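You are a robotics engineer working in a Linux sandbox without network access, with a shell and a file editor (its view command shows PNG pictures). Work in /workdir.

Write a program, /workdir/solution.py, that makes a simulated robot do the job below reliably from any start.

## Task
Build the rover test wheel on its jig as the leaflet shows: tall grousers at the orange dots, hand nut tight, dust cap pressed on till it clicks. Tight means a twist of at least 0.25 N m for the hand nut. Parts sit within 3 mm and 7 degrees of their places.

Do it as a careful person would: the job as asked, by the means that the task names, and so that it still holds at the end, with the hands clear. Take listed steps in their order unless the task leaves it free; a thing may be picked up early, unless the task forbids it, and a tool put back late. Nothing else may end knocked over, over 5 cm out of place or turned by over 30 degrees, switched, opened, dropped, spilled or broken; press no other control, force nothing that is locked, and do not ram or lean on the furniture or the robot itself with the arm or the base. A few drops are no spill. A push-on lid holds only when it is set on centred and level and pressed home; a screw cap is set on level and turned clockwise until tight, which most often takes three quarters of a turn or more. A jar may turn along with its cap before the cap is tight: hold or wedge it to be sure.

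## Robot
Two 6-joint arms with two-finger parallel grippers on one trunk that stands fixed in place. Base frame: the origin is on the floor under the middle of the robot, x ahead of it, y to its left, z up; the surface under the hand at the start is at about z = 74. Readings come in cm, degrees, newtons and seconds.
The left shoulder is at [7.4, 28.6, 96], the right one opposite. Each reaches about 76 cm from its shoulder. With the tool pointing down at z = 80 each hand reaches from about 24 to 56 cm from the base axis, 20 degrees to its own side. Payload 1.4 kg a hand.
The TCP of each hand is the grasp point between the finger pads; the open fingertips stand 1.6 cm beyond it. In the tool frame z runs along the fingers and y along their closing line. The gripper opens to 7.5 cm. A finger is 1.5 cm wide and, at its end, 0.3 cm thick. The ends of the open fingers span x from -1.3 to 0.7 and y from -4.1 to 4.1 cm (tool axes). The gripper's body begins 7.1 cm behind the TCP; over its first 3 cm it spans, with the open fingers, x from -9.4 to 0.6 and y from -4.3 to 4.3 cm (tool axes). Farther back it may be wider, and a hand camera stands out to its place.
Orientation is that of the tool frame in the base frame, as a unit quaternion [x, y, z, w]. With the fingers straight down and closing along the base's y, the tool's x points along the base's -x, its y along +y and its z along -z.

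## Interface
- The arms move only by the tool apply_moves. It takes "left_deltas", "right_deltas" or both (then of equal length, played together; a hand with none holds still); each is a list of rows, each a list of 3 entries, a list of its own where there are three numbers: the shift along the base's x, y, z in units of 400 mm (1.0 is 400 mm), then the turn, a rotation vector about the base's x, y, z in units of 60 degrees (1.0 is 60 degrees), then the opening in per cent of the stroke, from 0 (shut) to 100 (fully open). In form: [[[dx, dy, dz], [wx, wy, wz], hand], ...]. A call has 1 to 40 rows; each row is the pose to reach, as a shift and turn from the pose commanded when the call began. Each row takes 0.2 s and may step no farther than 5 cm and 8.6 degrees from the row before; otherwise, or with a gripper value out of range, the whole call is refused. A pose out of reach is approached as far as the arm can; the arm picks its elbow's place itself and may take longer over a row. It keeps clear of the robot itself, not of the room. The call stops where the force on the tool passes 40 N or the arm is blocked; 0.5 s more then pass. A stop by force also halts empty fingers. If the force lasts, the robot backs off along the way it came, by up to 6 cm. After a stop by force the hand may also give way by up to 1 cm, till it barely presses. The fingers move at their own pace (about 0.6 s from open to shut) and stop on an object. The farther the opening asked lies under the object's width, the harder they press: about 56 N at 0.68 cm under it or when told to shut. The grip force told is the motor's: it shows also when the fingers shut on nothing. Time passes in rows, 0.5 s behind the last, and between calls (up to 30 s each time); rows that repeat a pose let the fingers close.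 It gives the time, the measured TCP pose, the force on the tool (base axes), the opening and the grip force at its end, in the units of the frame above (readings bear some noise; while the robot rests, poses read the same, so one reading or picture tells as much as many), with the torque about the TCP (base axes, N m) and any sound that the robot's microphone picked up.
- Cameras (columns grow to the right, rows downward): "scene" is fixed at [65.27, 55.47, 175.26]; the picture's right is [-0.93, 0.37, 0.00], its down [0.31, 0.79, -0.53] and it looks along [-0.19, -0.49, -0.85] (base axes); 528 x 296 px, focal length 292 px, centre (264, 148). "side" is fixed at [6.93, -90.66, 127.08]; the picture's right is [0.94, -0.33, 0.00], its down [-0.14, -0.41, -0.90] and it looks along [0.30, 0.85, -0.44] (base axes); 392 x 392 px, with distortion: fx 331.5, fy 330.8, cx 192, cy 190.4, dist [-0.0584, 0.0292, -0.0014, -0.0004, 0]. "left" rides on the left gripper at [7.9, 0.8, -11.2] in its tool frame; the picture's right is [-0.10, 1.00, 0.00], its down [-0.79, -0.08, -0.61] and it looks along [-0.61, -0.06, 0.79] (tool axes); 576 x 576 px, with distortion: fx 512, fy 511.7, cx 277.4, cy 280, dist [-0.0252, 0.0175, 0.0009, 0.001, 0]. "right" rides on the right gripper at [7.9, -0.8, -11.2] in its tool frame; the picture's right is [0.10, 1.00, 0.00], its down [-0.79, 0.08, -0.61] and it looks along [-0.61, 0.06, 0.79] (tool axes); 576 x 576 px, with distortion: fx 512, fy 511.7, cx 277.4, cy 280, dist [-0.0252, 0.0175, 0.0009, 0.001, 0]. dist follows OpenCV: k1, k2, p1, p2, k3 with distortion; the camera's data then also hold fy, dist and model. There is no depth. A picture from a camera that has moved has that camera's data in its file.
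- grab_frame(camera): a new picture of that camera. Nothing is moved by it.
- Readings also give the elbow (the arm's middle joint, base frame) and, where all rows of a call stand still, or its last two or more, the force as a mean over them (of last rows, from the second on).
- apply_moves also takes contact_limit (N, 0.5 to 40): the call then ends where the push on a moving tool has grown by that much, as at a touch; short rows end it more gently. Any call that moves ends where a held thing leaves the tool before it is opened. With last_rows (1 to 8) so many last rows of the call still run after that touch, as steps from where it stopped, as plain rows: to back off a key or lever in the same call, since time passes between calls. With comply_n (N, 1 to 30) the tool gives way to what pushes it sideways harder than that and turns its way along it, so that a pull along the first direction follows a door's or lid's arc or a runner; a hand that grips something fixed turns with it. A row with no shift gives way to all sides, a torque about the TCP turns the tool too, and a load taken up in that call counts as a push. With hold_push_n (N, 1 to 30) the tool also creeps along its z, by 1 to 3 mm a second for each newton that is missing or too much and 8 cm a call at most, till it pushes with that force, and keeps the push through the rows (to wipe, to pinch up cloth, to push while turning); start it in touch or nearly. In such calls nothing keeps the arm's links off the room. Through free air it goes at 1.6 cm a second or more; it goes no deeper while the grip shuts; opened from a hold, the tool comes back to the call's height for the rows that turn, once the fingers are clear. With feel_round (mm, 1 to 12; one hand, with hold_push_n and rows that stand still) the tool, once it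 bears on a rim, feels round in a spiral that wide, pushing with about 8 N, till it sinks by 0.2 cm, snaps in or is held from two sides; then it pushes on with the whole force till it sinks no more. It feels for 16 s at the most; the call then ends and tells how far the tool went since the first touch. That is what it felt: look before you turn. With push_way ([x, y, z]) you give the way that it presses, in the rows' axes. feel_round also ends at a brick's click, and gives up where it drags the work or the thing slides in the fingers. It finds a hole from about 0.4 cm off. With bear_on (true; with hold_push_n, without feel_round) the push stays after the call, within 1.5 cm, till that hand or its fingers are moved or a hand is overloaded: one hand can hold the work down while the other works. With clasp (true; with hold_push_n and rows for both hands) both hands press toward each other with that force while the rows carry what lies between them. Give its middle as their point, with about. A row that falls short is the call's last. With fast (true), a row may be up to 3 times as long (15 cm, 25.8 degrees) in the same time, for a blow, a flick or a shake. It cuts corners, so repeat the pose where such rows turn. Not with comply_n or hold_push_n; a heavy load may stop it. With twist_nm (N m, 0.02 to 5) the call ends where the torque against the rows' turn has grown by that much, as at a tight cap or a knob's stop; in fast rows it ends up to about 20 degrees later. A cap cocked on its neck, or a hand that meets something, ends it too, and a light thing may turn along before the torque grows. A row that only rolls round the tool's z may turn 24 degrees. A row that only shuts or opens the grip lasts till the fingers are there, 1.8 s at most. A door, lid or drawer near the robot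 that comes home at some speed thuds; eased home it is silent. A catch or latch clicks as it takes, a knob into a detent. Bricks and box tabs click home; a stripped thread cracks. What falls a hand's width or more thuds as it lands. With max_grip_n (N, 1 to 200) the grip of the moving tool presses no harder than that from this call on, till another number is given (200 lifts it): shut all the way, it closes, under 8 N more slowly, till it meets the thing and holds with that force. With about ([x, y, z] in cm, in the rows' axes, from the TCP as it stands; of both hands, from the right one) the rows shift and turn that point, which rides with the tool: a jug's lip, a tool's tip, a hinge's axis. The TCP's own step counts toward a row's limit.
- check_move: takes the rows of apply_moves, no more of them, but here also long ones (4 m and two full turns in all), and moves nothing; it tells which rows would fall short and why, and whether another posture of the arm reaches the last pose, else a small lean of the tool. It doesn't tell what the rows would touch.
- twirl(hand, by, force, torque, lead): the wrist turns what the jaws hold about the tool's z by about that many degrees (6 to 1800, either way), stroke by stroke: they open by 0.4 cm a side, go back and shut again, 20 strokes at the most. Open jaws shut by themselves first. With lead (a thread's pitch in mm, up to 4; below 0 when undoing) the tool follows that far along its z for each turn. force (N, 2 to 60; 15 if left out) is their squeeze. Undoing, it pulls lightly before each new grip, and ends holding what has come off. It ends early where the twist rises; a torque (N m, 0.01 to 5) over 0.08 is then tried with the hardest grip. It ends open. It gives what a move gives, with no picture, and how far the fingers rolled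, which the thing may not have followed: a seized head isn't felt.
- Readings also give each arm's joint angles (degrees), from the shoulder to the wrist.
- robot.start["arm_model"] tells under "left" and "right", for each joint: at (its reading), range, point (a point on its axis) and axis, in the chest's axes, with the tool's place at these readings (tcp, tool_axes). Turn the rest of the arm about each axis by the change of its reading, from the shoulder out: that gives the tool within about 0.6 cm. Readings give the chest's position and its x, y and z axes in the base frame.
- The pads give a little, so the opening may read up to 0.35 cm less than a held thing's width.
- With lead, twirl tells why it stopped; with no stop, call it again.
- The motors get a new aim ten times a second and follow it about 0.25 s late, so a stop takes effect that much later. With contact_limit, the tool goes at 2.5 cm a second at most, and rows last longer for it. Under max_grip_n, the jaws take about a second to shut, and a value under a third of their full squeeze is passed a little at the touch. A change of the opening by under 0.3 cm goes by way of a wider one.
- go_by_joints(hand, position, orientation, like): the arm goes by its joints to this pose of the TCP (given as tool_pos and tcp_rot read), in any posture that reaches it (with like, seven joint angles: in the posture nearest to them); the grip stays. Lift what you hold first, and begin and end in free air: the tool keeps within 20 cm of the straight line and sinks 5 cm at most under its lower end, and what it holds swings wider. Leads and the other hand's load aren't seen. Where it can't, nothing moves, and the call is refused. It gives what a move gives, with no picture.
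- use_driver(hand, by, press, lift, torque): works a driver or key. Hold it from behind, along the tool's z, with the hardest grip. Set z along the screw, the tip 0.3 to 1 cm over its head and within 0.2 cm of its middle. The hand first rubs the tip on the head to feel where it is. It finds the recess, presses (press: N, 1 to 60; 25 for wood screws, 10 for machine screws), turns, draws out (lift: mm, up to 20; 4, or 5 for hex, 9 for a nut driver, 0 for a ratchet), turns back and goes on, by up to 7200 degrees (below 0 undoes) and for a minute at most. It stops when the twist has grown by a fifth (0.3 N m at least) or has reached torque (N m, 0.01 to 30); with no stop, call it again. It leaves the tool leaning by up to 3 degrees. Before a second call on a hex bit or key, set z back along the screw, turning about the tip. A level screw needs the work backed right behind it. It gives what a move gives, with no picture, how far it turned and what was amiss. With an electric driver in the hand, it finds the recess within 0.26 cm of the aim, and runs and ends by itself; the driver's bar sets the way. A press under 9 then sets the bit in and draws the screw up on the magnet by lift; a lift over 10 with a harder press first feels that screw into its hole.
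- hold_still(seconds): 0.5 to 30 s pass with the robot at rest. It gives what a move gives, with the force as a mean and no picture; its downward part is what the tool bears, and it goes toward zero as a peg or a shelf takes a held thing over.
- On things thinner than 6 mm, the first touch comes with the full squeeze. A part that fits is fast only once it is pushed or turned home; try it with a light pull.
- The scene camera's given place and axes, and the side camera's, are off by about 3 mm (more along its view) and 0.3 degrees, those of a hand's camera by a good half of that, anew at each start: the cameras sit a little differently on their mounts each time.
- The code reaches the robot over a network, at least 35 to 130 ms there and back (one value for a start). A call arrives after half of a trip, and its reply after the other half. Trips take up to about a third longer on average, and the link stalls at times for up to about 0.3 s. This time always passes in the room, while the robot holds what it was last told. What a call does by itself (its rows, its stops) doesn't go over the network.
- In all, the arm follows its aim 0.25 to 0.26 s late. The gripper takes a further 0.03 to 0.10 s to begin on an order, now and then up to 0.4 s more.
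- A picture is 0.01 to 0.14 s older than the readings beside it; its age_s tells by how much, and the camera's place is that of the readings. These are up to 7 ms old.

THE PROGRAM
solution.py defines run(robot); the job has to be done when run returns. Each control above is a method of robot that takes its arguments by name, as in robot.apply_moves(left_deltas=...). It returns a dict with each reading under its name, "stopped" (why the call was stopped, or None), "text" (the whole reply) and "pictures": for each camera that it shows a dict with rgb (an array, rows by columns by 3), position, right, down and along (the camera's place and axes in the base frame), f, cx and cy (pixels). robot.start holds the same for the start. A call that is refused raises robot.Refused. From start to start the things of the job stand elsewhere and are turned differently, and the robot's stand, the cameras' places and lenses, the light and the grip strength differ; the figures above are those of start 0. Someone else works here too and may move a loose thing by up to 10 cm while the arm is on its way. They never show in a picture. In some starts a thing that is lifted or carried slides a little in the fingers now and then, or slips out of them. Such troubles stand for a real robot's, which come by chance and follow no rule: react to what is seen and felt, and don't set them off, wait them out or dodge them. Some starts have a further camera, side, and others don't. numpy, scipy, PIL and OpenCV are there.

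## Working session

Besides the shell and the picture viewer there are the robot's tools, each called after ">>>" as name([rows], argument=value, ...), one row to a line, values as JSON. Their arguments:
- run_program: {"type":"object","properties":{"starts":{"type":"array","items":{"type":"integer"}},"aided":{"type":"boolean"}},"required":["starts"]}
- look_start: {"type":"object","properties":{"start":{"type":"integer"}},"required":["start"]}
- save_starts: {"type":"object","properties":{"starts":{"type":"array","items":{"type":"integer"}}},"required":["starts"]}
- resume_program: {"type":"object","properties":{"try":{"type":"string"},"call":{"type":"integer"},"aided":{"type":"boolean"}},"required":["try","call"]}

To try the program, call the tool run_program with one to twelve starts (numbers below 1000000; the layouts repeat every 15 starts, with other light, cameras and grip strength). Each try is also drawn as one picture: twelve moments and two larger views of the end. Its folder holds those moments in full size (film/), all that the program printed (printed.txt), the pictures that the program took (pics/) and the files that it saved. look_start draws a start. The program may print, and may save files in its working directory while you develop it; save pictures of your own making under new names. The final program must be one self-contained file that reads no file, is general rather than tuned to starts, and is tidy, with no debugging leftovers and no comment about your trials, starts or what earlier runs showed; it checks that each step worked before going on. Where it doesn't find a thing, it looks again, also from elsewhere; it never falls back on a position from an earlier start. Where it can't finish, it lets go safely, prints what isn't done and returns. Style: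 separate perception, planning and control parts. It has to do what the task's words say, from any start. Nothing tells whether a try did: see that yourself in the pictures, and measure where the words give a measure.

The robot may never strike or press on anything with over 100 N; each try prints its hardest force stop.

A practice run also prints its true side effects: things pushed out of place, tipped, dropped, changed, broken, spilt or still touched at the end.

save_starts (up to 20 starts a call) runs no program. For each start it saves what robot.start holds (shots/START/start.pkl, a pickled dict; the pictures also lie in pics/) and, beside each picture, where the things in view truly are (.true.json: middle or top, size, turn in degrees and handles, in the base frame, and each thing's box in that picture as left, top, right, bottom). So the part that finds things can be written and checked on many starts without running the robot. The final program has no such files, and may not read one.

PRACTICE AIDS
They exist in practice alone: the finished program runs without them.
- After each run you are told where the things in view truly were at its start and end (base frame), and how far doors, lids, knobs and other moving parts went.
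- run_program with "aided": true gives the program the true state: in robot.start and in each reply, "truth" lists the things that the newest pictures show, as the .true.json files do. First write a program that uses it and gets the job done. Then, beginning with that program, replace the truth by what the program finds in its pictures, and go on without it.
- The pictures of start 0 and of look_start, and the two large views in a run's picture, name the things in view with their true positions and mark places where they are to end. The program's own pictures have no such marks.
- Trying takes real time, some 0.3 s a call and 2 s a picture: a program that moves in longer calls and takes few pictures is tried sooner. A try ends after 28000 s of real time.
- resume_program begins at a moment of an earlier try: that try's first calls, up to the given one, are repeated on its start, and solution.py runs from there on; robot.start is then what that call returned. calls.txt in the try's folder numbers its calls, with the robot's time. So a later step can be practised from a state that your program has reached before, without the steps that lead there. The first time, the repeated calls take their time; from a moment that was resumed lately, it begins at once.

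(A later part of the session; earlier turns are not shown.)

```bash
cd /workdir && cat src/f_planning.py
```

```text
# ======================================================================================
# Planning: grips
# ======================================================================================

TILTS = np.arange(-60, 46, 7.5)
GROUSER_GRIP_DEPTH = 1.8


class Grip:
    """A pinch of a part: the tool's pose in the part's frame, and the part's width there."""

    def __init__(self, point, heading, tilt, width, cost=0.0, frame=np.eye(4), press=0.0):
        """The pads meet over the point, with the fingertips down at its height.

        The hand leans by the tilt: below zero it points along the heading with its camera low.
        """
        tool = turn(Z, heading) @ turn(Y, tilt) @ DOWN
        pad, *tips = transform(tool, [PAD, (FINGER_FRONT, 0, 1.6), (FINGER[0][1], 0, 1.6)])
        lowest = min(tip[Z] for tip in tips)
        self.pose = inv(frame) @ shift(*np.subtract(point, (pad[X], pad[Y], lowest))) @ tool
        self.width, self.opening, self.press = width, max(width, HEAD_WIDTH) + 1.5, press
        self.cost = cost + abs(tilt + 20) / 80

    def holds(self, opening):
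        """Whether shut fingers that read this opening have the part between them."""
        return max(self.width - 0.55, 0.14) < opening < self.width + 0.35


def grips_for(shape, stance):
    """The ways to pinch a part that rests in this stance, but for those that its symmetries give."""
    length, height = shape.high[X], shape.high[Z]
    if shape is DRUM:
        return [Grip((4.7, 0, height - 1.7), heading, tilt, 1.4, cost)
                for heading, cost in ((180, 0.0), (0, 1.0)) for tilt in TILTS]
    if shape is COVER:
        return [Grip((0, 0, 0.5), heading, tilt, 4.76) for heading in range(0, 72, 18) for tilt in TILTS]
    if shape not in GROUSERS:
        levels = {WASHER: ((-0.45, 0.0), (0.0, 1.0)), NUT: ((0.45, 0.0),)}.get(shape, ((0.2, 0.0),))
        return [Grip((0, 0, z), 0, tilt, 2 * length, cost) for z, cost in levels for tilt in TILTS]
    if stance == 0:
        z = height - GROUSER_GRIP_DEPTH
        ways = [((0.2, 0, z), 0, HEAD_WIDTH, 0.4), ((0.2, 0, z), 180, HEAD_WIDTH, 0.2),
                ((length / 2, 0, z), 90, length, 0.0), ((length / 2, 0, z), -90, length, 0.0)]
        return [Grip(point, heading, tilt, width, cost) for point, heading, width, cost in ways for tilt in TILTS]
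    grips = []
    for sign, tilt, along in itertools.product((1, -1), np.arange(-55, 41, 5.0), (-1.5, 0.0, 1.5)):
        if stance == 1:
            grips.append(Grip((along, 0, length - 1.55), 90 - 90 * sign, tilt, BLADE_WIDTH, frame=turn(Y, -90)))
        else:
            grips.append(Grip((length / 2, along, -0.15), 90 * sign, tilt, length, frame=turn(X, 90), press=0.3))
    return grips


class Place:
    """A pose where a part is taken up or let go, and how far it has to move straight up from there."""

    def __init__(self, pose, rise, thing=None, seat=None, drop=0.0):
        self.pose, self.rise, self.thing, self.seat, self.drop = pose, rise, thing, seat, drop
        self.cost = (drop - seat.drops[0]) / 2 if seat else 0.0


class Transfer:
    """One pick and place. `taken` and `put` are the tool's poses in the frames of the two places."""

    def __init__(self, cost, arm, grip, source, taken, target, put):
        self.cost, self.arm, self.grip = cost, arm, grip
        self.source, self.taken, self.target, self.put = source, taken, target, put

    @property
    def origin(self):
        """The part's pose before the transfer, turned as the grip has it."""
        return self.source.thing.pose @ self.taken @ inv(self.grip.pose)

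    @property
    def twin(self):
        """The part's pose in the target's frame, turned as the grip has it."""
        return self.put @ inv(self.grip.pose)


# ======================================================================================
# Planning: room for the arms
# ======================================================================================

def least_distances(centres, radii, things, cap):
    """For each row of spheres, the least distance to any of the things, up to the cap."""
    flat, spans = centres.reshape(-1, 3), np.broadcast_to(radii, centres.shape[:2]).ravel()
    gaps = np.full(len(flat), float(cap))
    low = np.flatnonzero(flat[:, Z] - spans < MAT_Z + STUD_TOP + 2 + cap)
    for thing in things:
        corners = transform(thing.pose, thing.shape.corners)
        near = low if corners[:, Z].max() < MAT_Z + STUD_TOP + 2 else np.arange(len(flat))
        for axis in (Y, X, Z):
            values, reach = flat[near, axis], spans[near] + cap
            near = near[(values > corners[:, axis].min() - reach) & (values < corners[:, axis].max() + reach)]
        if len(near):
            found = thing.shape.distance(transform(inv(thing.pose), flat[near])) - spans[near]
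            gaps[near] = np.minimum(gaps[near], found)
    return gaps.reshape(centres.shape[:2]).min(1)


def ball_gaps(centres, radii, other_centres, other_radii):
    gaps = norm(centres[..., :, None, :] - other_centres[..., None, :, :], axis=-1)
    return (gaps - radii[:, None] - other_radii).min((-1, -2))


class Planner:
    """Finds poses, routes and transfers that the arms can reach with room to spare."""

    LEAST_SLACK, STAGING_COST = 3.0, 2.5
    CLUTTER_TOP = MAT_Z + 5.5
    LINK_RADII = np.concatenate([spheres[:, 3] for spheres in LINK_BALLS.values()])
    # Fingertips may come down to the floor; the rest of the hand keeps well off it.
    FLOOR_GRACE = np.where(HAND_SLIDES == 0, -0.3, np.where(HAND_BALLS[:, Z] > 0.5, 0.7, 0.1))

    def __init__(self, bench, arms):
        self.bench, self.arms = bench, arms
        self.random = np.random.default_rng(0)
        self.shunned, self.least_room = [], 0.3

    def spheres(self, arm, joints, opening):
        """The centres of the spheres of the hand and of the links."""
        frames = arm.chain.frames(joints)
        local = HAND_BALLS[:, :3] + (np.reshape(opening, (-1, 1)) * HAND_SLIDES)[..., None] * (0, 1, 0)
        links = [transform(frames[k], spheres[:, :3]) for k, spheres in LINK_BALLS.items()]
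        return transform(arm.tool_at(joints), local), np.concatenate(links, 1)

    def room(self, arm, joints, opening, ignore=(), held=None, other_arm=False, cap=1.5):
        """The least distance between the arm and all else, for each row of joints."""
        hand, links = self.spheres(arm, joints, opening)
        things = [thing for thing in self.bench.obstacles() if thing not in ignore]
        radii, body, own = HAND_BALLS[:, 3], HAND_SLIDES == 0, len(LINK_BALLS[1]) + len(LINK_BALLS[2]) - 1
        head = body & (HAND_BALLS[:, Z] > -13)
        gaps = [least_distances(hand, radii + 0.3 * body, things, cap),
                least_distances(hand + self.FLOOR_GRACE[:, None] * (0, 0, 1), radii, self.bench.floors, cap),
                least_distances(links[:, 2:], self.LINK_RADII[2:] + 0.5, things + self.bench.floors, cap),
                2 * ball_gaps(hand[:, head], radii[head], links[:, :own], self.LINK_RADII[:own] + 1.0)]
        if held:
            points = transform(arm.tool_at(joints) @ held.pose, np.unique(held.shape.corners.round(), axis=0))
            gaps.append(least_distances(points, 0.3, things + self.bench.floors, cap))
        if other_arm:
            other = self.other(arm)
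            theirs = np.concatenate(self.spheres(other, other.joints[None], other.opening), 1)[0]
            big = np.r_[radii, self.LINK_RADII]
            mine = np.concatenate([hand, links], 1)
            gaps.append(ball_gaps(mine[:, big > 0.6], big[big > 0.6], theirs[big > 0.6], big[big > 0.6] + 2.0))
        return np.min(gaps, axis=0)

    def other(self, arm):
        return next(other for other in self.arms if other is not arm)

    def pose_costs(self, arm, tools, opening, rises=(0.0,), ignore=(), held=None):
        """What it costs to have the tool at each pose and straight above it; inf where it cannot be."""
        shape = tools.shape[:-2]
        tools, opening = tools.reshape(-1, 4, 4), np.broadcast_to(opening, shape).ravel()
        rises = np.broadcast_to(rises, shape + np.shape(rises)[-1:]).reshape(len(tools), -1)
        live = np.flatnonzero(tools[:, 2, 2] < -0.3)
        for side, pose in self.shunned:
            if side == arm.side:
                live = live[norm((tools[live] - pose)[:, :3] * (8, 8, 8, 1), axis=(1, 2)) > 3.5]
        raised = np.repeat(tools[live, None], rises.shape[1], 1)
        raised[..., 2, 3] += rises[live]
        joints = arm.joints_for(raised)
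        slack = arm.chain.slack(joints).min(1)
        live, joints, slack = (values[slack > self.LEAST_SLACK] for values in (live, joints, slack))
        room = np.full(len(live), np.inf)
        for level in range(rises.shape[1]):
            rows = np.flatnonzero(room > self.least_room)
            for some in np.array_split(rows, 1 + len(rows) // 1000) if len(rows) else ():
                found = self.room(arm, joints[some, level], opening[live[some]], ignore, held)
                room[some] = np.minimum(room[some], found)
        comfort = np.maximum(12 - slack, 0) / 10 + np.abs(joints[:, 0, 4:]) @ (1 / 150, 1 / 250)
        costs = np.full(len(tools), np.inf)
        costs[live] = np.where(room > self.least_room, comfort + np.maximum(1.0 - room, 0), np.inf)
        return costs.reshape(shape)

    def room_at(self, arm, tool, opening, ignore=()):
        """The room that the arm has with the tool at a pose; -inf if it does not reach there."""
        joints = arm.joints_for(tool[None])
        return self.room(arm, joints, opening, ignore)[0] if arm.chain.slack(joints)[0] > 1 else -np.inf

    def raised(self, arm, joints, height):
        """Joints that lift the tool by about this much, letting it tilt a little."""
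        weights = np.array([1, 1, 1, 0.1, 0.1, 0.1])
        jacobian = arm.chain.jacobian(joints) * weights[:, None]
        up = np.r_[arm.chain.forward(joints)[2, :3], 0, 0, 0]
        step = np.linalg.solve(jacobian.T @ jacobian + 0.004 * np.eye(6), jacobian.T @ up)
        return joints + step * height

    def route(self, arm, goal, opening, ignore=()):
        """A smooth way to the goal joints, high over the parts, and the room along it."""
        start, shares = arm.joints, np.linspace(0, 1, 41)[:, None]
        low, high = np.minimum(arm.chain.LOW + 2, start), np.maximum(arm.chain.HIGH - 2, start)
        low[2] = min(arm.chain.STRETCHED + 12, start[2])
        lifts = sorted(itertools.product((0, 5, 11, 18, 28), repeat=2), key=lambda pair: sum(pair) + max(pair))
        detours = [(self.raised(arm, start, a), self.raised(arm, goal, b)) for a, b in lifts]
        detours += [(self.raised(arm, start, 15) + self.random.normal(0, 18, 6),
                     self.raised(arm, goal, 15) + self.random.normal(0, 18, 6)) for _ in range(60)]
        best = None
        for count, (first, second) in enumerate(detours):
            path = np.clip((1 - shares) ** 3 * start + 3 * shares * (1 - shares) * ((1 - shares) * first + shares * second)
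                           + shares ** 3 * goal, low, high)
            room = self.room(arm, path, opening, ignore, arm.held, other_arm=True, cap=4.0)
            tools = arm.tool_at(path)
            points = np.vstack([[PAD], transform(arm.held.pose, arm.held.shape.corners)]) if arm.held else [PAD]
            height = transform(tools, points)[..., Z].min(1) - self.CLUTTER_TOP
            ways = [np.maximum(norm(tools[:, :3, 3] - tools[k, :3, 3], axis=1) - 1, 0) for k in (0, -1)]
            lack = [np.minimum(2.0, np.minimum(gap[0] + 0.25 * ways[0], gap[-1] + 0.25 * ways[1])) - gap
                    for gap in (room, height)]
            lack = max(lack[0].max(), 0.5 * lack[1].max())
            if best is None or lack < best[0] - 0.05:
                best = lack, path, room
            if best[0] < 0.2 or (count >= len(lifts) and best[0] < 0.8):
                break
        _, path, room = best
        if room.min() < min(room[0], room[-1], 0.5) - 0.25:
            raise Trouble(f"the {arm.side} arm has no free way")
        return path, room

    def viewpoints(self, arm, point, away, tilt=-10.0, heading=None):
        """Tool poses from which the camera sees the point from about this far away, best first."""
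        bearing = math.degrees(math.atan2(*(point - arm.chain.base[:3, 3])[1::-1]))
        heading = bearing if heading is None else heading
        tools, costs = [], []
        for swing, lean, scale in itertools.product(range(-80, 81, 20), np.arange(-45, 31, 7.5), (0.7, 0.85, 1, 1.2)):
            tool = turn(Z, bearing + swing) @ turn(Y, lean) @ DOWN
            seen = transform(tool @ arm.camera, [unit(np.array([0, -0.3, 1])) * away * scale])[0]
            tools.append(shift(*(point - seen)) @ tool)
            costs.append(abs(lean - tilt) / 20 + abs(wrap(bearing + swing - heading)) / 50 + 4 * abs(scale - 1))
        tools = np.array(tools)
        joints = arm.joints_for(tools)
        good = np.flatnonzero((arm.chain.slack(joints) > 6) & (tools[:, 2, 3] > self.CLUTTER_TOP + 3))
        if len(good):
            good = good[self.room(arm, joints[good], STROKE, held=arm.held, cap=4.0) > 3.0]
        return tools[good[np.argsort(np.array(costs)[good])]]

    def spread_out(self, arm, tools, count):
        """So many of the poses, as unlike in their joints as can be, in a short order."""
        joints, chosen = arm.joints_for(tools), [0]
        while len(chosen) < min(count, len(tools)):
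            chosen.append(int(norm(joints[:, None] - joints[chosen], axis=2).min(1).argmax()))
        order = min(itertools.permutations(chosen[1:]),
                    key=lambda rest: np.abs(np.diff(joints[[0, *rest]], axis=0)).max(1).sum())
        return tools[[0, *order]]

    def look_before(self, arm, tool, thing):
        """A pose from which the open hand sees the thing well and gets to the grasp quickly."""
        options = [(abs(back - 6) / 4 + abs(up - 1.5) / 3 + abs(lean) / 15,
                    shift(z=up) @ tool @ turn(Y, lean) @ shift(z=-back))
                   for back in (4.5, 6, 8, 11) for up in (0, 1.5, 3, 5) for lean in (0, -10, 10, -20, 20)]
        tools = np.array([pose for _, pose in options])
        costs = np.array([cost for cost, _ in options])
        corners = transform(thing.pose, thing.shape.corners if thing.shape.radius < 5 else [thing.shape.middle])
        seen = transform(inv(tools @ arm.camera), corners)
        good = (seen[..., Y] / seen[..., Z] > -0.5).all(1) & (arm.chain.slack(arm.joints_for(tools)) > 4)
        if good.any():
            good[good] = self.room(arm, arm.joints_for(tools[good]), STROKE) > 1.2
        if good.any():
            return tools[good][costs[good].argmin()]
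        views = self.viewpoints(arm, thing.middle, 24, heading=yaw_of(tool) + 180)
        if not len(views):
            raise Trouble(f"the {arm.side} hand cannot see the {thing.shape.name}")
        return views[0]

    def best_stroke(self):
        """The arm and the grip that turn the nut farthest at one go, with its yaws before and after."""
        yaws, options = np.arange(0, 360, 4.0), []
        ignore = [self.bench.jig, *self.bench.find(NUT, self.bench.mounted)]
        for arm, grip in itertools.product(self.arms, grips_for(NUT, 0)):
            tools = shift(*self.bench.jig.pose[:3, 3]) @ turn(Z, yaws) @ grip.pose
            free = np.isfinite(self.pose_costs(arm, tools, grip.opening, (NUT_Z - 0.4, STUD_TOP + 1), ignore))
            runs = [np.cumprod(np.roll(free, -k - 1)[::-1]).sum() for k in range(len(yaws))]
            first, span = yaws[np.argmax(runs)], 4.0 * (max(runs) - 1)
            spare = max(4.0, (span - 140) / 2)
            options.append((min(span, 150) - 60 * grip.cost, arm, grip, first - spare, first - span + spare))
        _, arm, grip, first, last = max(options, key=lambda option: option[0])
        if first - last < 20:
            raise Trouble("no hand can turn the nut")
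        return arm, grip, first, last

    # ----- transfers

    def free_spots(self, clear, ignore=()):
        """A few places on the mat that are this far from everything."""
        bench = self.bench
        points = bench.chart.points[::4, ::4].reshape(-1, 2)
        points = points[bench.off_mat(points) < -3.5]
        things = [thing for thing in bench.things + bench.fittings if thing not in ignore]
        posts = np.stack([np.c_[points, np.full(len(points), MAT_Z + z)] for z in (0.2, 1.5, 4.0)], 1)
        room = least_distances(posts, 0.0, things, clear + 4)
        spots = []
        for wish in ((30, 0), (37, 17), (37, -17), (40, 32), (40, -32)):
            score = np.where(room > clear, room - 0.25 * norm(points - wish, axis=1), -np.inf)
            if np.isfinite(score.max()) and all(norm(points[score.argmax()] - spot) > 4 for spot in spots):
                spots.append(points[score.argmax()])
        return spots

    def stages(self, shape, stance, ignore=()):
        """Places on the mat where a part can be set down to be taken up anew."""
        rest = shape.stances[stance]
        rest = shift(*-transform(rest, [shape.middle])[0, :2]) @ rest
        return [Place(shift(x, y, MAT_Z) @ turn(Z, yaw) @ rest, 3.0)
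                for x, y in self.free_spots(shape.radius + 1.5, ignore)
                for yaw in np.arange(0, max(shape.period, 1), 20)]

    def place_costs(self, arm, shape, grips, places, ignore=()):
        """For each grip and place: the cost of the best of the part's symmetries, and the tool there."""
        local = shape.symmetries @ np.array([grip.pose for grip in grips])[:, None]
        tools = np.array([place.pose for place in places])[:, None] @ local[:, None]
        rises = np.array([place.rise for place in places])[:, None, None] * (0, 0.4, 1)
        openings = np.array([grip.opening for grip in grips])[:, None, None]
        costs = self.pose_costs(arm, tools, openings, rises, ignore)
        return (costs.min(2) + [place.cost for place in places],
                local[np.arange(len(grips))[:, None], costs.argmin(2)])

    def transfers(self, shape, stance, sources, targets, ignore=()):
        """The cheapest transfer from each source to each target; None where there is none."""
        table = [[None] * len(targets) for _ in sources]
        for arm in self.arms if sources and targets else ():
            grips = grips_for(shape, stance)
            if sources[0].thing:
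                found = [self.place_costs(arm, shape, grips, [source], [source.thing]) for source in sources]
                take, taken = (np.concatenate(part, 1) for part in zip(*found))
                usable = np.flatnonzero(np.isfinite(take).any(1))
                if not len(usable):
                    continue
                grips, take, taken = [grips[k] for k in usable], take[usable], taken[usable]
                give, put = self.place_costs(arm, shape, grips, targets, ignore)
            else:
                give, put = self.place_costs(arm, shape, grips, targets, ignore)
                usable = np.flatnonzero(np.isfinite(give).any(1))
                if not len(usable):
                    continue
                grips, give, put = [grips[k] for k in usable], give[usable], put[usable]
                take, taken = self.place_costs(arm, shape, grips, sources, ignore)
            own = np.array([grip.cost for grip in grips])
            # A hand that leans back over the wheel hides the seat from its own camera.
            lean = (np.array([place.pose for place in targets]) @ put)[..., Z, X]
            blind = np.maximum(4 * lean - 0.5, 0) * [place.seat is not None for place in targets]
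            totals = (take + own[:, None])[:, :, None] + (give + blind)[:, None, :]
            for s, t in zip(*np.nonzero(np.isfinite(totals.min(0)))):
                g = totals[:, s, t].argmin()
                if table[s][t] is None or totals[g, s, t] < table[s][t].cost:
                    table[s][t] = Transfer(totals[g, s, t], arm, grips[g], sources[s], taken[g, s],
                                           targets[t], put[g, t])
        return table

    def by_stages(self, source, targets):
        """The first transfer of the cheapest way over one or two stages, and that way's cost."""
        shape, ignore = source.thing.shape, [source.thing]
        stance = shape.stance_of(source.pose)
        upright = self.stages(shape, 0, ignore)
        onward = costs_of(self.transfers(shape, 0, upright, targets, ignore), targets).min(1, initial=np.inf)
        upright, onward = [place for place, cost in zip(upright, onward) if cost < np.inf], onward[onward < np.inf]
        first = self.transfers(shape, stance, [source], upright, ignore)[0]
        totals = costs_of([first], upright)[0] + onward + self.STAGING_COST
        if totals.min(initial=np.inf) == np.inf and upright:
            between = self.stages(shape, stance, ignore)
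            second = costs_of(self.transfers(shape, stance, between, upright, ignore), upright)
            first = self.transfers(shape, stance, [source], between, ignore)[0]
            totals = costs_of([first], between)[0] + (second + onward).min(1) + 2 * self.STAGING_COST
        return (first[totals.argmin()], totals.min()) if totals.min(initial=np.inf) < np.inf else (None, np.inf)

    def toward(self, seats):
        """The next pick and place that brings a loose part toward one of these seats, or None."""
        shape, jig = seats[0].shape, self.bench.jig.pose
        targets = [Place(shift(z=drop) @ jig @ seat.pose, seat.clear - drop, seat=seat, drop=drop)
                   for seat in seats for drop in seat.drops]
        sources = [Place(thing.pose, 4.0, thing=thing) for thing in self.bench.find(shape)]
        upright = [source for source in sources if shape.stance_of(source.pose) == 0]
        table = self.transfers(shape, 0, upright, targets)
        costs = costs_of(table, targets)
        pairs = zip(*linear_sum_assignment(np.minimum(costs, 2 * self.STAGING_COST + 1)))
        direct = min((table[s][t] for s, t in pairs if table[s][t]), key=lambda move: move.cost, default=None)
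        if direct and direct.cost < self.STAGING_COST + 1.5:
            return direct
        for source in sorted(sources, key=lambda source: source not in upright):
            staged, cost = self.by_stages(source, targets)
            if staged:
                return direct if direct and direct.cost < cost else staged
        return direct

    def clearing(self, shape):
        """A pick and place that takes a small part away from beside a part of this shape, or None."""
        pairs = [(norm(thing.middle - other.middle) - shape.radius, other) for thing in self.bench.find(shape)
                 for other in self.bench.loose if other is not thing and other.shape.colour]
        for _, other in sorted((pair for pair in pairs if pair[0] < 8), key=lambda pair: pair[0]):
            stance = other.shape.stance_of(other.pose)
            moves = self.transfers(other.shape, stance, [Place(other.pose, 4.0, thing=other)],
                                   self.stages(other.shape, stance), [other])[0]
            if any(moves):
                return min(filter(None, moves), key=lambda move: move.cost)
        return None

    def shun(self, move):
        """Keeps later transfers away from the tool pose at which this one has failed."""
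        pose = move.target.pose @ move.put if move.arm.held else move.source.thing.pose @ move.taken
        self.shunned.append((move.arm.side, pose))

    def refuge(self, move):
        """A pose at which the held part of a failed transfer can be set down."""
        shape = move.source.thing.shape
        places = self.stages(shape, shape.stance_of(move.origin)) if shape.colour else []
        if places:
            costs, tools = self.place_costs(move.arm, shape, [move.grip], places)
            costs = costs[0] + [distance(place.pose, move.origin) / 50 for place in places]
            if np.isfinite(costs.min()):
                return places[costs.argmin()].pose @ tools[0, costs.argmin()] @ inv(move.grip.pose)
        return move.origin

    def resting_tool(self, arm, grip, goal):
        """The tool pose that sets the held part down at the goal, as nearly level as the room allows."""
        corners = arm.held.shape.corners
        for share in (0.0, 0.3, 0.6, 1.0):
            tool = blend(goal @ inv(arm.held.pose), goal @ grip.pose, share)
            gap = transform(tool @ arm.held.pose, corners)[:, Z].min() - transform(goal, corners)[:, Z].min()
            tool = shift(z=-gap) @ tool
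            if self.room_at(arm, tool, grip.opening) > -0.3:
                return tool
        return shift(z=max((tool - goal @ grip.pose)[Z, 3], 0.0)) @ goal @ grip.pose

    def next_transfer(self, seats):
        """The next pick and place on the way to one of these seats, with less and less room if need be."""
        shape = seats[0].shape
        move = self.toward(seats)
        if move is None and self.shunned:
            self.shunned = []
            move = self.toward(seats)
        usual = self.least_room
        for self.least_room in (0.05, -0.2):
            move = move or self.toward(seats) or self.clearing(shape)
        self.least_room = usual
        if move is None:
            raise Trouble(f"no grip brings a {shape.name} to its place")
        return move


def costs_of(table, targets):
    return np.reshape([move.cost if move else np.inf for row in table for move in row], (len(table), len(targets)))
```

```bash
cd /workdir && cat src/g_control.py
```

```text
# ======================================================================================
# Control
# ======================================================================================

class Stopped(Trouble):
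    """The robot ended a move early."""


class Link:
    """The connection to the robot, with its latest readings and all that it has heard."""

    def __init__(self, robot):
        self.robot, self.readings, self.sounds = robot, dict(robot.start), []

    def call(self, name, **arguments):
        try:
            reply = getattr(self.robot, name)(**arguments)
        except self.robot.Refused as refusal:
            raise Trouble(f"the robot refused: {refusal}") from refusal
        self.readings.update(reply)
        self.sounds += re.findall(r"\w+", str(reply.get("heard") or ""))
        return reply

    @property
    def clicked(self):
        """Whether something has clicked home and not popped off again."""
        sounds = [sound for sound in self.sounds if sound in ("click", "snap", "pop")]
        return bool(sounds) and sounds[-1] != "pop"

    def picture(self, camera):
        return self.call("grab_frame", camera=camera)["pictures"][camera]


class Arm:
    """Moves one arm to true poses, in spite of its reading errors, its friction and its softness.

    Each joint is a spring between its command and its place. The command leads the joint by the
    friction, on the side toward which it moves, and by the sag under the load. A move ends with a
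    run-up in which every joint turns the same way as in the descent that may follow.
    """

    COMPLIANCE = np.array([0.72, 0.72, 0.72, 5.7, 5.7, 5.7])
    FRICTION = np.array([0.15, 0.38, 0.25, 0.25, 0.3, 0.17])
    RUN_UP, RUN_UP_HEIGHT = np.array([0.55, 0.3, 0.0, 0.0, 0.5, 0.5]), 0.6
    EASING = (0.0, 0.0, 0.2, 0.45, 0.68, 0.86, 0.96, 1.0)
    ROW_LENGTH, ROW_TURN, MOST_ROWS = 4.2, 7.5, 40

    def __init__(self, link, side, calibration):
        self.link, self.side, self.calibration = link, side, calibration
        self.chain = calibration.chains[side]
        self.command, self.aim, self.ways = self.joints, self.joints, np.zeros(6)
        self.camera = inv(self.pose_as_read) @ View(link.readings["pictures"][side]).pose
        self.asked_opening, self.held, self.bearing, self.pressing = STROKE, None, False, 0.0

    def reading(self, name):
        return self.link.readings[f"{self.side}_{name}"]

    @property
    def pose_as_read(self):
        return pose_from(Rotation.from_quat(self.reading("tcp_rot")).as_matrix(), self.reading("tool_pos"))

    @property
    def joints(self):
        return self.chain.inverse(self.pose_as_read)

    @property
    def opening(self):
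        return float(self.reading("grip_width"))

    @property
    def load(self):
        """Where, in the tool frame, the hand bears a weight, and that weight less what it presses down with."""
        if not self.held:
            return PAD, -self.pressing
        return self.held.middle, 9.81 * self.held.shape.weight * self.bearing - self.pressing

    @property
    def tool(self):
        return self.tool_at(self.joints)

    def tool_at(self, joints):
        return self.calibration.tool(self.side, joints, self.load)

    def joints_for(self, tool):
        return self.calibration.joints(self.side, tool, self.load)

    def reachable(self, tools):
        joints = self.joints_for(np.asarray(tools))
        if self.chain.slack(joints).min() < 0.5:
            raise Trouble(f"a pose is out of the {self.side} arm's reach")
        return joints

    def look(self):
        """A picture from the hand's camera, placed as well as is known."""
        view = HandView(self.link.picture(self.side), self.side, self.joints, self.camera, self.opening, self.load)
        self.calibration.move_on(self.side, view.joints)
        self.calibration.place(view)
        return view

    # ----- rows

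    def efforts(self, path, lengths, turn_limit):
        """How many rows each step of a path of joints takes."""
        poses = self.chain.forward(path)
        steps = inv(poses[:-1]) @ poses[1:]
        turns = Rotation.from_matrix(steps[:, :3, :3]).magnitude() / RAD
        return np.maximum(norm(steps[:, :3, 3], axis=1) / lengths, turns / turn_limit)

    def timed(self, path, lengths):
        """Rows along a path of joints, no longer than the lengths given for its points."""
        lengths = np.broadcast_to(np.minimum(lengths, self.ROW_LENGTH), len(path))[1:]
        efforts = np.maximum(self.efforts(path, lengths, np.minimum(self.ROW_TURN, 3 * lengths)),
                             np.abs(np.diff(path, axis=0)).max(1) / 10)
        total = np.append(0, np.cumsum(efforts + 1e-9))
        marks = np.linspace(0, total[-1], 1 + math.ceil(total[-1]))[1:]
        return list(np.transpose([np.interp(marks, total, column) for column in path.T]))

    def straight(self, start, end, step):
        """Rows along a straight line of the tool, the last step shorter."""
        way = max(distance(start, end), norm(offset(inv(start) @ end)[3:]) / 6)
        count = max(1, math.ceil(way / step))
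        shares = [(k + 1) / count for k in range(count - 1)] + ([1 - 0.3 / count] if way > 0.8 else []) + [1.0]
        return list(self.reachable([blend(start, end, share) for share in shares]))

    def lead(self, joints):
        point, weight = self.load
        return self.ways * self.FRICTION + self.COMPLIANCE * self.chain.torques(joints, point, (0, 0, weight))

    def send(self, commands, opening=None, **options):
        """Sends joint commands as rows. Gives why the robot stopped, or None."""
        path = np.vstack([self.command, commands])
        counts = np.ceil(self.efforts(path, 4.8, 8.3) + 1e-9).astype(int)
        commands = np.vstack([np.linspace(a, b, count + 1)[1:] for a, b, count in zip(path, path[1:], counts)])
        self.asked_opening = self.asked_opening if opening is None else float(np.clip(opening, 0, STROKE))
        for first in range(0, len(commands), self.MOST_ROWS):
            some = commands[first:first + self.MOST_ROWS]
            start, poses = self.chain.forward(self.command), self.chain.forward(some)
            turns = Rotation.from_matrix(poses[:, :3, :3] @ start[:3, :3].T).as_rotvec(degrees=True)
            rows = [[((pose - start)[:3, 3] / 40).tolist(), (spin / 60).tolist(), 100 * self.asked_opening / STROKE]
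                    for pose, spin in zip(poses, turns)]
            reply = self.link.call("apply_moves", **{f"{self.side}_deltas": rows}, **options)
            self.command = some[-1]
            stopped = reply["stopped"] or ("out of reach" if "out of reach" in reply["text"] else None)
            if stopped:
                self.command, self.aim, self.pressing = self.joints, self.joints, 0.0
                self.held = None if "left the tool" in stopped else self.held
                return stopped
        return None

    def follow(self, rows, opening=None, trust=1.0, **options):
        """Takes the joints through the rows. In free air, what is missed at the end is trusted to last."""
        commands = []
        for row in rows:
            self.ways = np.where(np.abs(row - self.aim) > 0.03, np.sign(row - self.aim), self.ways)
            self.aim = row
            commands.append(row + self.lead(row))
        stopped = self.send(commands, opening, **options)
        if stopped:
            raise Stopped(f"the {self.side} arm was stopped: {stopped}")
        self.command = self.command + trust * (self.joints - self.aim)

    # ----- moves

    def go(self, goal, path=None, lengths=2.0, opening=None, onward=(), trust=1.0):
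        """Goes along the path, if one is given, to the goal joints, and on through the onward ones."""
        down = self.chain.inverse(shift(z=-0.2) @ self.chain.forward(goal)) - goal
        start = goal - down * self.RUN_UP_HEIGHT / 0.2 - np.where(down < -0.002, -1, 1) * self.RUN_UP
        path = np.linspace(self.joints, goal, 5) if path is None else path
        rows = self.timed(path + (start - goal) * np.linspace(0, 1, len(path))[:, None] ** 3, lengths)
        rows += [start + share * (goal - start) for share in self.EASING[2 * bool(len(onward)):]]
        self.follow(rows + list(onward), opening, trust)

    def slide(self, tool, step, trust=0.0, **options):
        """Moves the aim straight to a tool pose, whatever the tool meets."""
        self.follow(self.straight(self.tool_at(self.aim), tool, step), trust=trust, **options)

    def lift(self, height, opening=None):
        """Goes straight up, as far as the arm reaches."""
        tool = self.tool
        joints = self.joints_for(np.array([shift(z=z) @ tool for z in np.linspace(0, height, 8)]))
        joints = joints[np.cumprod(self.chain.slack(joints) > 1) > 0]
        if len(joints) > 1:
            self.follow(self.timed(joints, np.linspace(0.6, 3.0, len(joints))), opening, trust=0.5)

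    def set_opening(self, opening, **options):
        self.send([self.command], opening, **options)

    def press(self, force):
        """Presses straight down with a force, or stops pressing. Tells whether it got that far."""
        commands = []
        for self.pressing in np.linspace(self.pressing, force, 2 + int(abs(force - self.pressing) / 2))[1:]:
            commands.append(self.aim + self.lead(self.aim))
        return not self.send(commands)

    def twist(self, point):
        """The torque (N m) with which the hand turns clockwise about an upright line through the point."""
        lever = (self.tool[:3, 3] - point) / 100
        return self.reading("ft_torque")[Z] + np.cross(lever, self.reading("ft_force"))[Z]

    def set_bearing(self, bearing):
        """Takes the held part's weight over, or hands it over, with the tool where it is."""
        self.bearing = bearing
        self.follow([self.joints] * 2, trust=0.0)
```

```bash
cd /workdir && sed -n 1,300p src/h_task.py
```

```text
# ======================================================================================
# The task: getting about and finding things
# ======================================================================================

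FULL_GRIP = 200


class Workplace:
    """The robot at its bench: it knows where things are and gets its hands there."""

    def __init__(self, robot):
        self.link = Link(robot)
        jig_pose = self.rough_jig_pose()
        self.calibration = Calibration(robot.start, jig_pose)
        self.bench = Bench(jig_pose)
        self.eyes = Eyes(self.calibration, self.bench)
        self.arms = [Arm(self.link, side, self.calibration) for side in SIDES]
        self.planner = Planner(self.bench, self.arms)
        self.empty = {shape: list(seats) for shape, seats in STEPS.items()}

    @property
    def wanted(self):
        return {shape: len(seats) for shape, seats in self.empty.items()}

    def rough_jig_pose(self):
        """The likeliest place of the jig in any camera's picture."""
        chart, guesses = Chart((22, 78), (-40, 40), 0.5), []
        pictures = self.link.readings["pictures"]
        for again, camera in itertools.product((False, True), ("scene", "left", "right", "side")):
            if camera in pictures:
                view = View(self.link.picture(camera) if again else pictures[camera])
                guesses += guess_flat(view, JIG, chart, MAT_Z, count=1)
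                if guesses and guesses[-1][0] > 0.55:
                    break
        if not guesses:
            raise Trouble("the jig is not to be seen")
        return max(guesses, key=lambda guess: guess[0])[1]

    def travel(self, arm, tool, opening=None):
        """Takes a hand to a pose by a free way, with the other arm out of the way."""
        self.park(self.planner.other(arm))
        self.go(arm, arm.reachable(tool), opening)

    def go(self, arm, goal, opening=None, ignore=(), onward=(), trust=1.0):
        width = arm.opening if opening is None else max(opening, arm.opening)
        path, room = self.planner.route(arm, goal, width, ignore)
        arm.go(goal, path, np.maximum(1.4 * room, 1.5), opening, onward, trust)

    def park(self, arm):
        home = np.array([20.0 * SIDES[arm.side], 2, -2, 75, 0, 0])
        if norm(arm.joints - home) > 10:
            self.go(arm, home)

    def nearest_arm(self, point):
        return min(self.arms, key=lambda arm: norm(arm.chain.base[:2, 3] - point[:2]))

    def look_at(self, arm, point, away, choice=0, **wishes):
        """A view of a point; later choices look from other sides."""
        tools = self.planner.viewpoints(arm, np.array(point, float), away, **wishes)
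        if not len(tools):
            return None
        if choice:
            tools = self.planner.spread_out(arm, tools[:25], choice + 1)
        self.travel(arm, tools[min(choice, len(tools) - 1)], None if arm.held else STROKE)
        return arm.look()

    def calibrate(self, arm):
        """Learns an arm's errors from views of the bare jig."""
        sighted, camera = 0, None
        for away in (31, 38):
            tools = self.planner.viewpoints(arm, self.bench.jig.pose[:3, 3] + (0, 0, 4), away, tilt=-20)
            tools = tools[tools[:, 2, 3] > MAT_Z + STUD_TOP + 4]
            for tool in self.planner.spread_out(arm, tools[:60], 4) if len(tools) else ():
                self.travel(arm, tool, STROKE)
                view = arm.look()
                if camera is None:
                    camera = camera_on_hand(view)
                    arm.camera = view.camera = arm.camera if camera is None else camera
                    self.calibration.place(view)
                if self.eyes.sight_jig(view):
                    sighted += 1
                    self.eyes.sight_holders(view)
            if sighted >= 2:
                return
        raise Trouble(f"the {arm.side} hand's camera does not find the jig")

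    def sweep(self, arm, choice):
        """Views of this arm's half of the bench."""
        x, y = self.bench.jig.pose[:2, 3]
        sign, views = SIDES[arm.side], []
        for ahead, aside in ((-19, 10), (0, 20), (-1, 39), (-19, 32)):
            view = self.look_at(arm, (x + ahead, y + sign * aside, MAT_Z), 37, choice, tilt=5, heading=0)
            if view:
                self.eyes.sight_holders(view)
                for shape in (DRUM, COVER):
                    fit = self.eyes.spot_flat(view, shape) if self.wanted[shape] else None
                    if fit and fit.seen > 0.5 and fit.support > 0.6:
                        self.eyes.learn_level(view, fit)
                views.append(view)
        return views

    def survey(self, choice=0, calibrate=False):
        """Looks over the whole bench and takes stock of the loose parts."""
        views = []
        for arm in self.arms[::-1]:
            if calibrate:
                self.calibrate(arm)
            views += self.sweep(arm, choice)
        for view in views:
            self.calibration.place(view)
        self.eyes.reseat()
        self.eyes.take_stock(views, self.wanted)
        note("survey", [(shape.name, len(self.bench.find(shape))) for shape in STEPS if self.missing(shape)])

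    def missing(self, shape):
        return len(self.bench.find(shape)) < self.wanted[shape]

    def search(self, shape, place):
        """Looks for the parts of a shape that are missing, first round a place and then everywhere."""
        point = np.array([*place[:2], MAT_Z])
        arm = self.nearest_arm(point)
        for arm, choice in ((arm, 0), (arm, 1), (self.planner.other(arm), 0)):
            view = self.missing(shape) and self.look_at(arm, point, 36, choice, tilt=5)
            if view:
                self.eyes.sight_holders(view)
                self.eyes.sight_kind(view, shape)
        for choice in range(3):
            if self.missing(shape) and (choice == 0 or not self.bench.find(shape)):
                self.survey(choice)

    def standing(self, arm, thing, highest, expected=0.0):
        """How much higher than expected a part stands on the jig, seen from here or from elsewhere; or None."""
        heights = []
        for choice in range(4):
            view = arm.look() if choice == 0 else self.look_at(self.nearest_arm(thing.middle), thing.middle, 22,
                                                                choice - 1, tilt=-25)
            if view:
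                self.eyes.sight_wheel(view)
                height = self.eyes.sight_seated(view, thing, highest)
                heights += [] if height is None else [height - expected]
            if len(heights) > 1 or (heights and heights[0] < SEATED):
                break
        return min(heights, default=None)


# ======================================================================================
# The task: the nut
# ======================================================================================

class NutDriver:
    """Turns the nut down with one hand, stroke by stroke, and measures the twist that it bears."""

    # The running grip slips before the twist can do harm. The twist aimed at leaves room for the joints' friction.
    RUNNING_GRIP, SNUG_TWIST, TIGHT_TWIST = 40, 0.15, 0.45
    MOST_TURNS = 12

    def __init__(self, place, nut):
        self.place, self.nut = place, nut
        self.arm, self.grip, self.first, self.last = place.planner.best_stroke()
        self.height, self.snug, self.idle = THREAD_LENGTH, False, [0.12]

    @property
    def axis(self):
        return self.place.bench.jig.pose[:3, 3]

    @property
    def yaw(self):
        return self.first + wrap(yaw_of(self.arm.tool @ inv(self.grip.pose)) - self.first + 90) - 90

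    @property
    def twist(self):
        return self.arm.twist(self.axis) - np.median(self.idle)

    def tool(self, yaw, lift=0.0):
        return shift(*self.axis) @ shift(z=NUT_Z + self.height + lift) @ turn(Z, yaw) @ self.grip.pose

    def swing(self, start, end, lift):
        yaws = np.linspace(start, end, 3 + int(abs(end - start) / 8))
        return list(self.arm.reachable([self.tool(yaw, lift) for yaw in yaws]))

    def reach_down(self):
        """Brings the open fingers down beside the nut, by sight."""
        arm, eyes = self.arm, self.place.eyes
        self.place.travel(arm, self.tool(self.first, 2.8), self.grip.opening)
        view = arm.look()
        eyes.sight_wheel(view)
        height = eyes.sight_seated(view, self.nut, STUD_TOP - NUT_Z)
        self.height = self.height if height is None else max(height, 0.0)
        note(" screw", arm.side, self.first, self.last, tilt_of(self.grip.pose), self.height)
        hover = self.tool(self.first, 1.5)
        arm.go(arm.reachable(hover), onward=arm.straight(hover, self.tool(self.first), 0.6), trust=0.5)

    def take_hold(self, force):
        self.arm.set_opening(0.0, max_grip_n=force)
        if not self.grip.holds(self.arm.opening):
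            raise Trouble("the fingers missed the nut")

    def run_down(self):
        """Turns the nut through a stroke, or till it is snug."""
        self.take_hold(self.RUNNING_GRIP)
        try:
            self.arm.follow(self.swing(self.yaw, self.last, -0.25), trust=0.0, twist_nm=self.SNUG_TWIST)
        except Stopped:
            self.snug = True
            return
        self.snug = self.twist > self.SNUG_TWIST
        if not self.snug:
            self.idle.append(self.arm.twist(self.axis))
        note("  stroke", self.height, self.arm.twist(self.axis), (inv(self.place.bench.jig.pose) @ self.arm.tool @ inv(self.grip.pose))[:3, 3], self.arm.reading("grip_force"))

    def twist_home(self):
        """Turns the snug nut on, little by little. Gives the twist if it gets tight, else None."""
        self.take_hold(FULL_GRIP)
        yaw, twist, start = self.yaw, 0.0, self.yaw
        while twist < self.TIGHT_TWIST:
            yaw -= np.clip((self.TIGHT_TWIST + 0.1 - twist) / 0.3, 0.5, 2.0)
            if yaw < self.last or (yaw < start - 10 and twist < self.SNUG_TWIST):
                self.snug = twist > self.SNUG_TWIST
                return None
            self.arm.follow([self.arm.reachable(self.tool(yaw, -0.1))] * 2, trust=0.0)
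            twist = self.twist
            note("  twist", yaw, twist, self.arm.reading("ft_torque"), self.arm.reading("grip_force"))
        return twist

    def swing_back(self):
        yaw = self.yaw
        self.height = max(self.height - THREAD_PITCH * (self.first - yaw) / 360, 0.0)
        rows = [self.arm.reachable(self.tool(yaw))] * 2 + self.swing(yaw, self.first, 0.1)
        self.arm.follow(rows, self.grip.opening, trust=0.5)

    def screw(self):
        self.reach_down()
        for _ in range(math.ceil(360 * self.MOST_TURNS / (self.first - self.last))):
            if not self.snug:
                self.run_down()
            if self.snug and self.yaw > self.last + 12:
                twist = self.twist_home()
                if twist:
                    return twist
            if self.snug or self.yaw < self.last + 30:
                self.swing_back()
        raise Trouble("the nut does not get tight")

    def tighten(self):
        """Gives the twist (N m) that the tight nut has borne."""
        for tries_left in (3, 2, 1, 0):
            try:
                return self.screw()
            except Trouble as trouble:
                note("TROUBLE", trouble)
                if not tries_left:
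                    raise
            finally:
                self.arm.follow([self.arm.joints] * 2, self.grip.opening, trust=0.0)
                self.arm.lift(4.0)


# ======================================================================================
# The task: the leaflet's steps
# ======================================================================================

class Job(Workplace):
    """Takes the parts up one by one, puts them on the jig and sees that they are there."""

    MOST_FAILURES = 8

    def __init__(self, robot):
        super().__init__(robot)
        self.twist, self.doubts = None, []

    # ----- taking parts up and setting them down

    def inspect(self, move):
        """Looks at the part of a transfer from close by, till it is seen where the hand expects it."""
        arm, thing = move.arm, move.source.thing
        room = self.planner.room_at(arm, thing.pose @ move.taken, move.grip.opening, [thing])
        for _ in range(3):
            expected = thing.pose
            self.travel(arm, self.planner.look_before(arm, expected @ move.taken, thing), STROKE)
            view = arm.look()
            self.eyes.sight_holders(view)
            if thing not in self.eyes.sight_kind(view, thing.shape, thing.middle):
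                self.bench.forget(thing)
                raise Trouble(f"the {thing.shape.name} is not where it was")
            change = offset(inv(expected) @ thing.pose)
            note("pick", arm.side, thing.shape.name, thing.middle, "change", change, "cost", move.cost, "seat" if move.target.seat else "stage")
            if self.planner.room_at(arm, thing.pose @ move.taken, move.grip.opening, [thing]) < min(room - 0.25, 0.1):
                raise Trouble(f"the {thing.shape.name} has moved")
            if norm(change[:3]) < 2.0 and norm(change[3:]) < 15:
                return

    def pick(self, move):
        """Takes up the part of a transfer where it is seen to lie."""
        self.inspect(move)
        arm, thing, grip = move.arm, move.source.thing, move.grip
        grasp = thing.pose @ move.taken
        hover = shift(z=move.source.rise) @ grasp
        descent = arm.straight(hover, shift(z=-grip.press) @ grasp, 1.2)
```

```bash
cd /workdir && sed -n 300,560p src/h_task.py
```

```text
        descent = arm.straight(hover, shift(z=-grip.press) @ grasp, 1.2)
        self.go(arm, arm.reachable(hover), grip.opening, [thing], descent, trust=0.0)
        miss = (inv(arm.tool) @ grasp @ shift(*PAD))[:3, 3] - PAD
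        if norm(miss) > 1.0:
            raise Trouble(f"the fingers do not get down to the {thing.shape.name}")
        arm.set_opening(0.0, max_grip_n=FULL_GRIP)
        note(" miss", miss, "width", arm.opening, grip.width)
        self.bench.forget(thing)
        if not grip.holds(arm.opening):
            raise Trouble(f"the fingers missed the {thing.shape.name}")
        arm.held, arm.bearing = Thing(thing.shape, shift(miss[X], 0, miss[Z]) @ inv(grip.pose)), True
        arm.lift(move.source.rise)
        self.check_held(arm, grip)

    def check_held(self, arm, grip):
        """Sees how the held part sits in the fingers. Gives the view, and the part as it blocks the sight."""
        view = arm.look()
        if not grip.holds(arm.opening):
            raise Trouble(f"the {arm.held.shape.name} has slipped out of the fingers")
        self.eyes.sight_held(view, arm.held)
        return view, [Thing(arm.held.shape, view.tool @ arm.held.pose)]

    def release(self, arm, grip, rise, resting=True):
        """Lets the held part go and draws the hand up. Gives the part."""
        thing = Thing(arm.held.shape, arm.tool @ arm.held.pose)
        if resting:
            arm.set_bearing(False)
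        arm.set_opening(grip.opening)
        arm.held = None
        arm.lift(rise)
        return thing

    def set_down(self, arm, grip, goal):
        """Sets the held part down at a pose on the bench."""
        self.travel(arm, shift(z=3.0) @ self.planner.resting_tool(arm, grip, goal))
        self.eyes.sight_holders(*self.check_held(arm, grip))
        tool = self.planner.resting_tool(arm, grip, goal)
        hover, rest = shift(z=1.5) @ tool, shift(z=-0.3) @ tool
        arm.go(arm.reachable(hover), onward=arm.straight(hover, rest, 0.5), trust=0.0)
        note(" set down", offset(inv(goal) @ arm.tool @ arm.held.pose))
        thing = self.release(arm, grip, 4.0)
        thing.pose = shift(*(thing.pose - goal)[:2, 3]) @ goal
        self.bench.loose.append(thing)

    def recover(self, move):
        """Frees the hand after a transfer has failed; a part that it still holds is set down."""
        arm = move.arm
        for tries_left in (2, 1, 0):
            try:
                if not (arm.held and move.grip.holds(arm.opening)):
                    arm.held = None
                    arm.set_opening(max(move.grip.opening, arm.opening))
                    arm.lift(4.0)
                    return
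                foot = transform(arm.tool @ arm.held.pose, arm.held.shape.corners)[:, Z].min()
                on_jig = norm((arm.tool - self.bench.jig.pose)[:2, 3]) < 12
                arm.lift(max(MAT_Z + STUD_TOP + 1 - foot, 0.5) if on_jig else 2.0)
                self.set_down(arm, move.grip, self.planner.refuge(move) if tries_left else move.origin)
                return
            except Trouble as trouble:
                note("TROUBLE", trouble)
                if not tries_left:
                    raise

    # ----- putting parts on the jig

    def align(self, move):
        """Brings the held part over its seat, by sight. Gives the pose of the seated part."""
        arm, seat = move.arm, move.target.seat
        goal = self.bench.seat_pose(seat) @ move.twin
        self.travel(arm, shift(z=seat.clear) @ goal @ inv(arm.held.pose))
        for count in range(5):
            if count < 2:
                anchor = self.eyes.sight_wheel(*self.check_held(arm, move.grip))
                goal = self.bench.seat_pose(seat) @ move.twin
                truly(self, arm, goal)
                if self.planner.room_at(arm, shift(z=move.target.drop) @ goal @ inv(arm.held.pose), arm.opening) < -0.3:
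                    raise Trouble(f"the {seat.shape.name} sits badly in the fingers")
            hover = shift(z=seat.clear) @ goal
            error = offset(inv(hover) @ arm.tool @ arm.held.pose)
            note("  err", error, anchor and anchor.shape.name)
            if norm(error[:2]) < seat.play and norm(error[3:]) < 1.5:
                break
            arm.go(arm.reachable(hover @ inv(arm.held.pose)), trust=0.6)
        return goal

    def lower(self, arm, goal, height, step, trust=0.0):
        """Lowers the held part toward a height over the goal."""
        wanted = shift(z=height) @ goal
        arm.slide(wanted @ inv(arm.held.pose), step, trust)
        note(" lower", height, offset(inv(wanted) @ arm.tool @ arm.held.pose))

    def feel(self, arm, goal, height, radii):
        """Circles round the goal with a light push, so that the held part may slip into its guide."""
        angles = np.arange(0, 1080, 45.0)
        circles = [shift(radius * math.cos(angle * RAD), radius * math.sin(angle * RAD), height)
                   for radius, angle in zip(np.linspace(*radii, len(angles)), angles)]
        tools = np.array(circles + [shift(z=height)] * 2) @ goal @ inv(arm.held.pose)
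        arm.follow(list(arm.reachable(tools)), trust=0.0)
        note(" FEEL", radii, offset(inv(shift(z=height) @ goal) @ arm.tool @ arm.held.pose))

    def sink(self, arm, goal, height, step, enough):
        """Lowers the held part toward a height, feeling about if need be. Tells whether it got low enough."""
        def sunk():
            error = (arm.tool @ arm.held.pose - goal)[:3, 3]
            return self.link.clicked or (error[Z] < enough and norm(error[:2]) < 0.6)

        self.lower(arm, goal, height, step)
        for radii in ((0.25, 0.5), (0.5, 0.8)):
            if not sunk():
                reached = (arm.tool @ arm.held.pose - goal)[Z, 3]
                self.feel(arm, goal, max(height, reached - 1.0), radii)
                if height < reached - 1.0:
                    self.lower(arm, goal, height, step)
        return sunk()

    def insert(self, move):
        """Threads the held part on to its guide and takes it down to where it is let go."""
        arm, seat, drop = move.arm, move.target.seat, move.target.drop
        self.link.sounds.clear()
        for _ in range(3):
            goal = self.align(move)
            if seat.clear > seat.entry + 2:
                self.lower(arm, goal, seat.entry + 0.8, 1.2, trust=0.7)
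            if self.sink(arm, goal, seat.entry - 1.2, 0.4, seat.entry - 0.6):
                if seat.shape is CAP:
                    if self.click_home(arm):
                        return
                elif self.sink(arm, goal, drop or -0.4, 0.9, drop + 1.0 if drop else SEATED):
                    return
            arm.lift(max(seat.clear - (arm.tool @ arm.held.pose - goal)[Z, 3], 0.5))
        raise Trouble(f"the {seat.shape.name} does not go in")

    def click_home(self, arm):
        """Presses the held cap down, harder and harder, till it clicks. Tells whether it did."""
        for force in range(4, 29, 4):
            if self.link.clicked or not arm.press(force):
                break
            note(" press", force, (inv(self.bench.jig.pose) @ arm.tool @ arm.held.pose)[:3, 3], tilt_of(arm.tool @ arm.held.pose), arm.reading("ft_force"))
        arm.press(0.0)
        return self.link.clicked

    def work_down(self, move):
        """Takes hold of a part that has stuck where it was let go, and works it down."""
        arm, grip, drop = move.arm, move.grip, move.target.drop
        goal = self.bench.seat_pose(move.target.seat) @ move.twin
        self.travel(arm, shift(z=drop + 3.0) @ goal @ grip.pose, grip.opening)
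        arm.slide(shift(z=drop) @ goal @ grip.pose, 0.8)
        arm.set_opening(0.0, max_grip_n=FULL_GRIP)
        arm.held, arm.bearing = Thing(move.target.seat.shape, inv(grip.pose)), False
        self.feel(arm, goal, drop - 0.5, (0.3, 0.1))
        self.release(arm, grip, 4.0)

    def mount(self, move):
        """Brings the held part to its seat and sees that it is there."""
        arm, seat, drop = move.arm, move.target.seat, move.target.drop
        self.insert(move)
        self.release(arm, move.grip, min(seat.clear - drop, 7.0), resting=not drop)
        thing = Thing(seat.shape, self.bench.jig.pose @ seat.pose, seat.pose)
        self.bench.mounted.append(thing)
        expected = THREAD_LENGTH if seat.shape is NUT else 0.0
        height = self.standing(arm, thing, seat.entry, expected)
        note(" STANDING", height)
        if height is None:
            self.bench.mounted.remove(thing)
            self.search(seat.shape, thing.middle)
            if not self.missing(seat.shape):
                raise Trouble(f"the {seat.shape.name} has fallen off")
            self.bench.mounted.append(thing)
        self.empty[seat.shape].remove(seat)
        if height is not None and height > SEATED and seat.shape is not CAP:
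            self.work_down(move)
            height = self.standing(arm, thing, seat.entry, expected)
            note(" STANDING", height)
        if height is None or height > SEATED:
            self.doubts.append(f"a {seat.shape.name} is not seen to sit in its place")

    def tighten(self):
        nut = self.bench.find(NUT, self.bench.mounted)[0]
        driver = NutDriver(self, nut)
        self.twist = driver.tighten()
        height = self.standing(driver.arm, nut, STUD_TOP - NUT_Z)
        note(" STANDING", height)
        if height is None or height > SEATED:
            self.doubts.append("the hand nut is tight, but not seen to be down on the washer")

    # ----- the leaflet

    def install(self, shape):
        """Fills all seats for parts of one shape."""
        failures = 0
        while self.empty[shape]:
            if not self.bench.find(shape):
                self.search(shape, self.bench.jig.middle)
            if not self.bench.find(shape):
                raise Trouble(f"no {shape.name} is to be found")
            move = self.planner.next_transfer(self.empty[shape])
            try:
                self.pick(move)
                if move.target.seat:
                    self.mount(move)
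                    failures = 0
                else:
                    self.set_down(move.arm, move.grip, move.target.pose @ move.twin)
                    failures += 0.5
            except Trouble as trouble:
                note("TROUBLE", trouble)
                failures += 1
                place = move.arm.tool[:3, 3]
                self.planner.shun(move)
                self.recover(move)
                if self.empty[move.source.thing.shape]:
                    self.search(move.source.thing.shape, place)
            if failures > self.MOST_FAILURES:
                raise Trouble(f"the {shape.name} does not get to its place")

    def build(self):
        self.survey(calibrate=True)
        if any(map(self.missing, STEPS)):
            self.survey(1)
        for shape in STEPS:
            self.install(shape)
            if shape is NUT:
                self.tighten()

    def withdraw(self):
        """Takes both hands clear. A part that is still held is lowered on to what lies below it."""
        for arm in self.arms:
            if arm.held:
                foot = transform(arm.tool @ arm.held.pose, arm.held.shape.corners)[:, Z].min()
                with contextlib.suppress(Trouble):
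                    arm.slide(shift(z=MAT_Z - foot) @ arm.tool, 0.5, contact_limit=15)
                arm.set_opening(min(arm.opening + 1.5, STROKE))
                arm.held = None
            for rise in (0.0, 8.0):
                with contextlib.suppress(Trouble):
                    if rise:
                        arm.lift(rise)
                    self.park(arm)
                    break

    def report(self):
        undone = [f"{count} x {shape.name} not fitted" for shape, count in self.wanted.items() if count]
        undone += ["the hand nut is not tight"] * (self.twist is None) + self.doubts
        if undone:
            return "Not done: " + "; ".join(undone) + "."
        return f"The wheel is built: the hand nut bore {self.twist:.2f} N m and the dust cap clicked."


def run(robot):
    job = None
    try:
        job = Job(robot)
        job.build()
    except Trouble as trouble:
        print(f"Stopped: {trouble}.")
    if job:
        job.withdraw()
    print(job.report() if job else "Not done: the wheel is not begun.")
```

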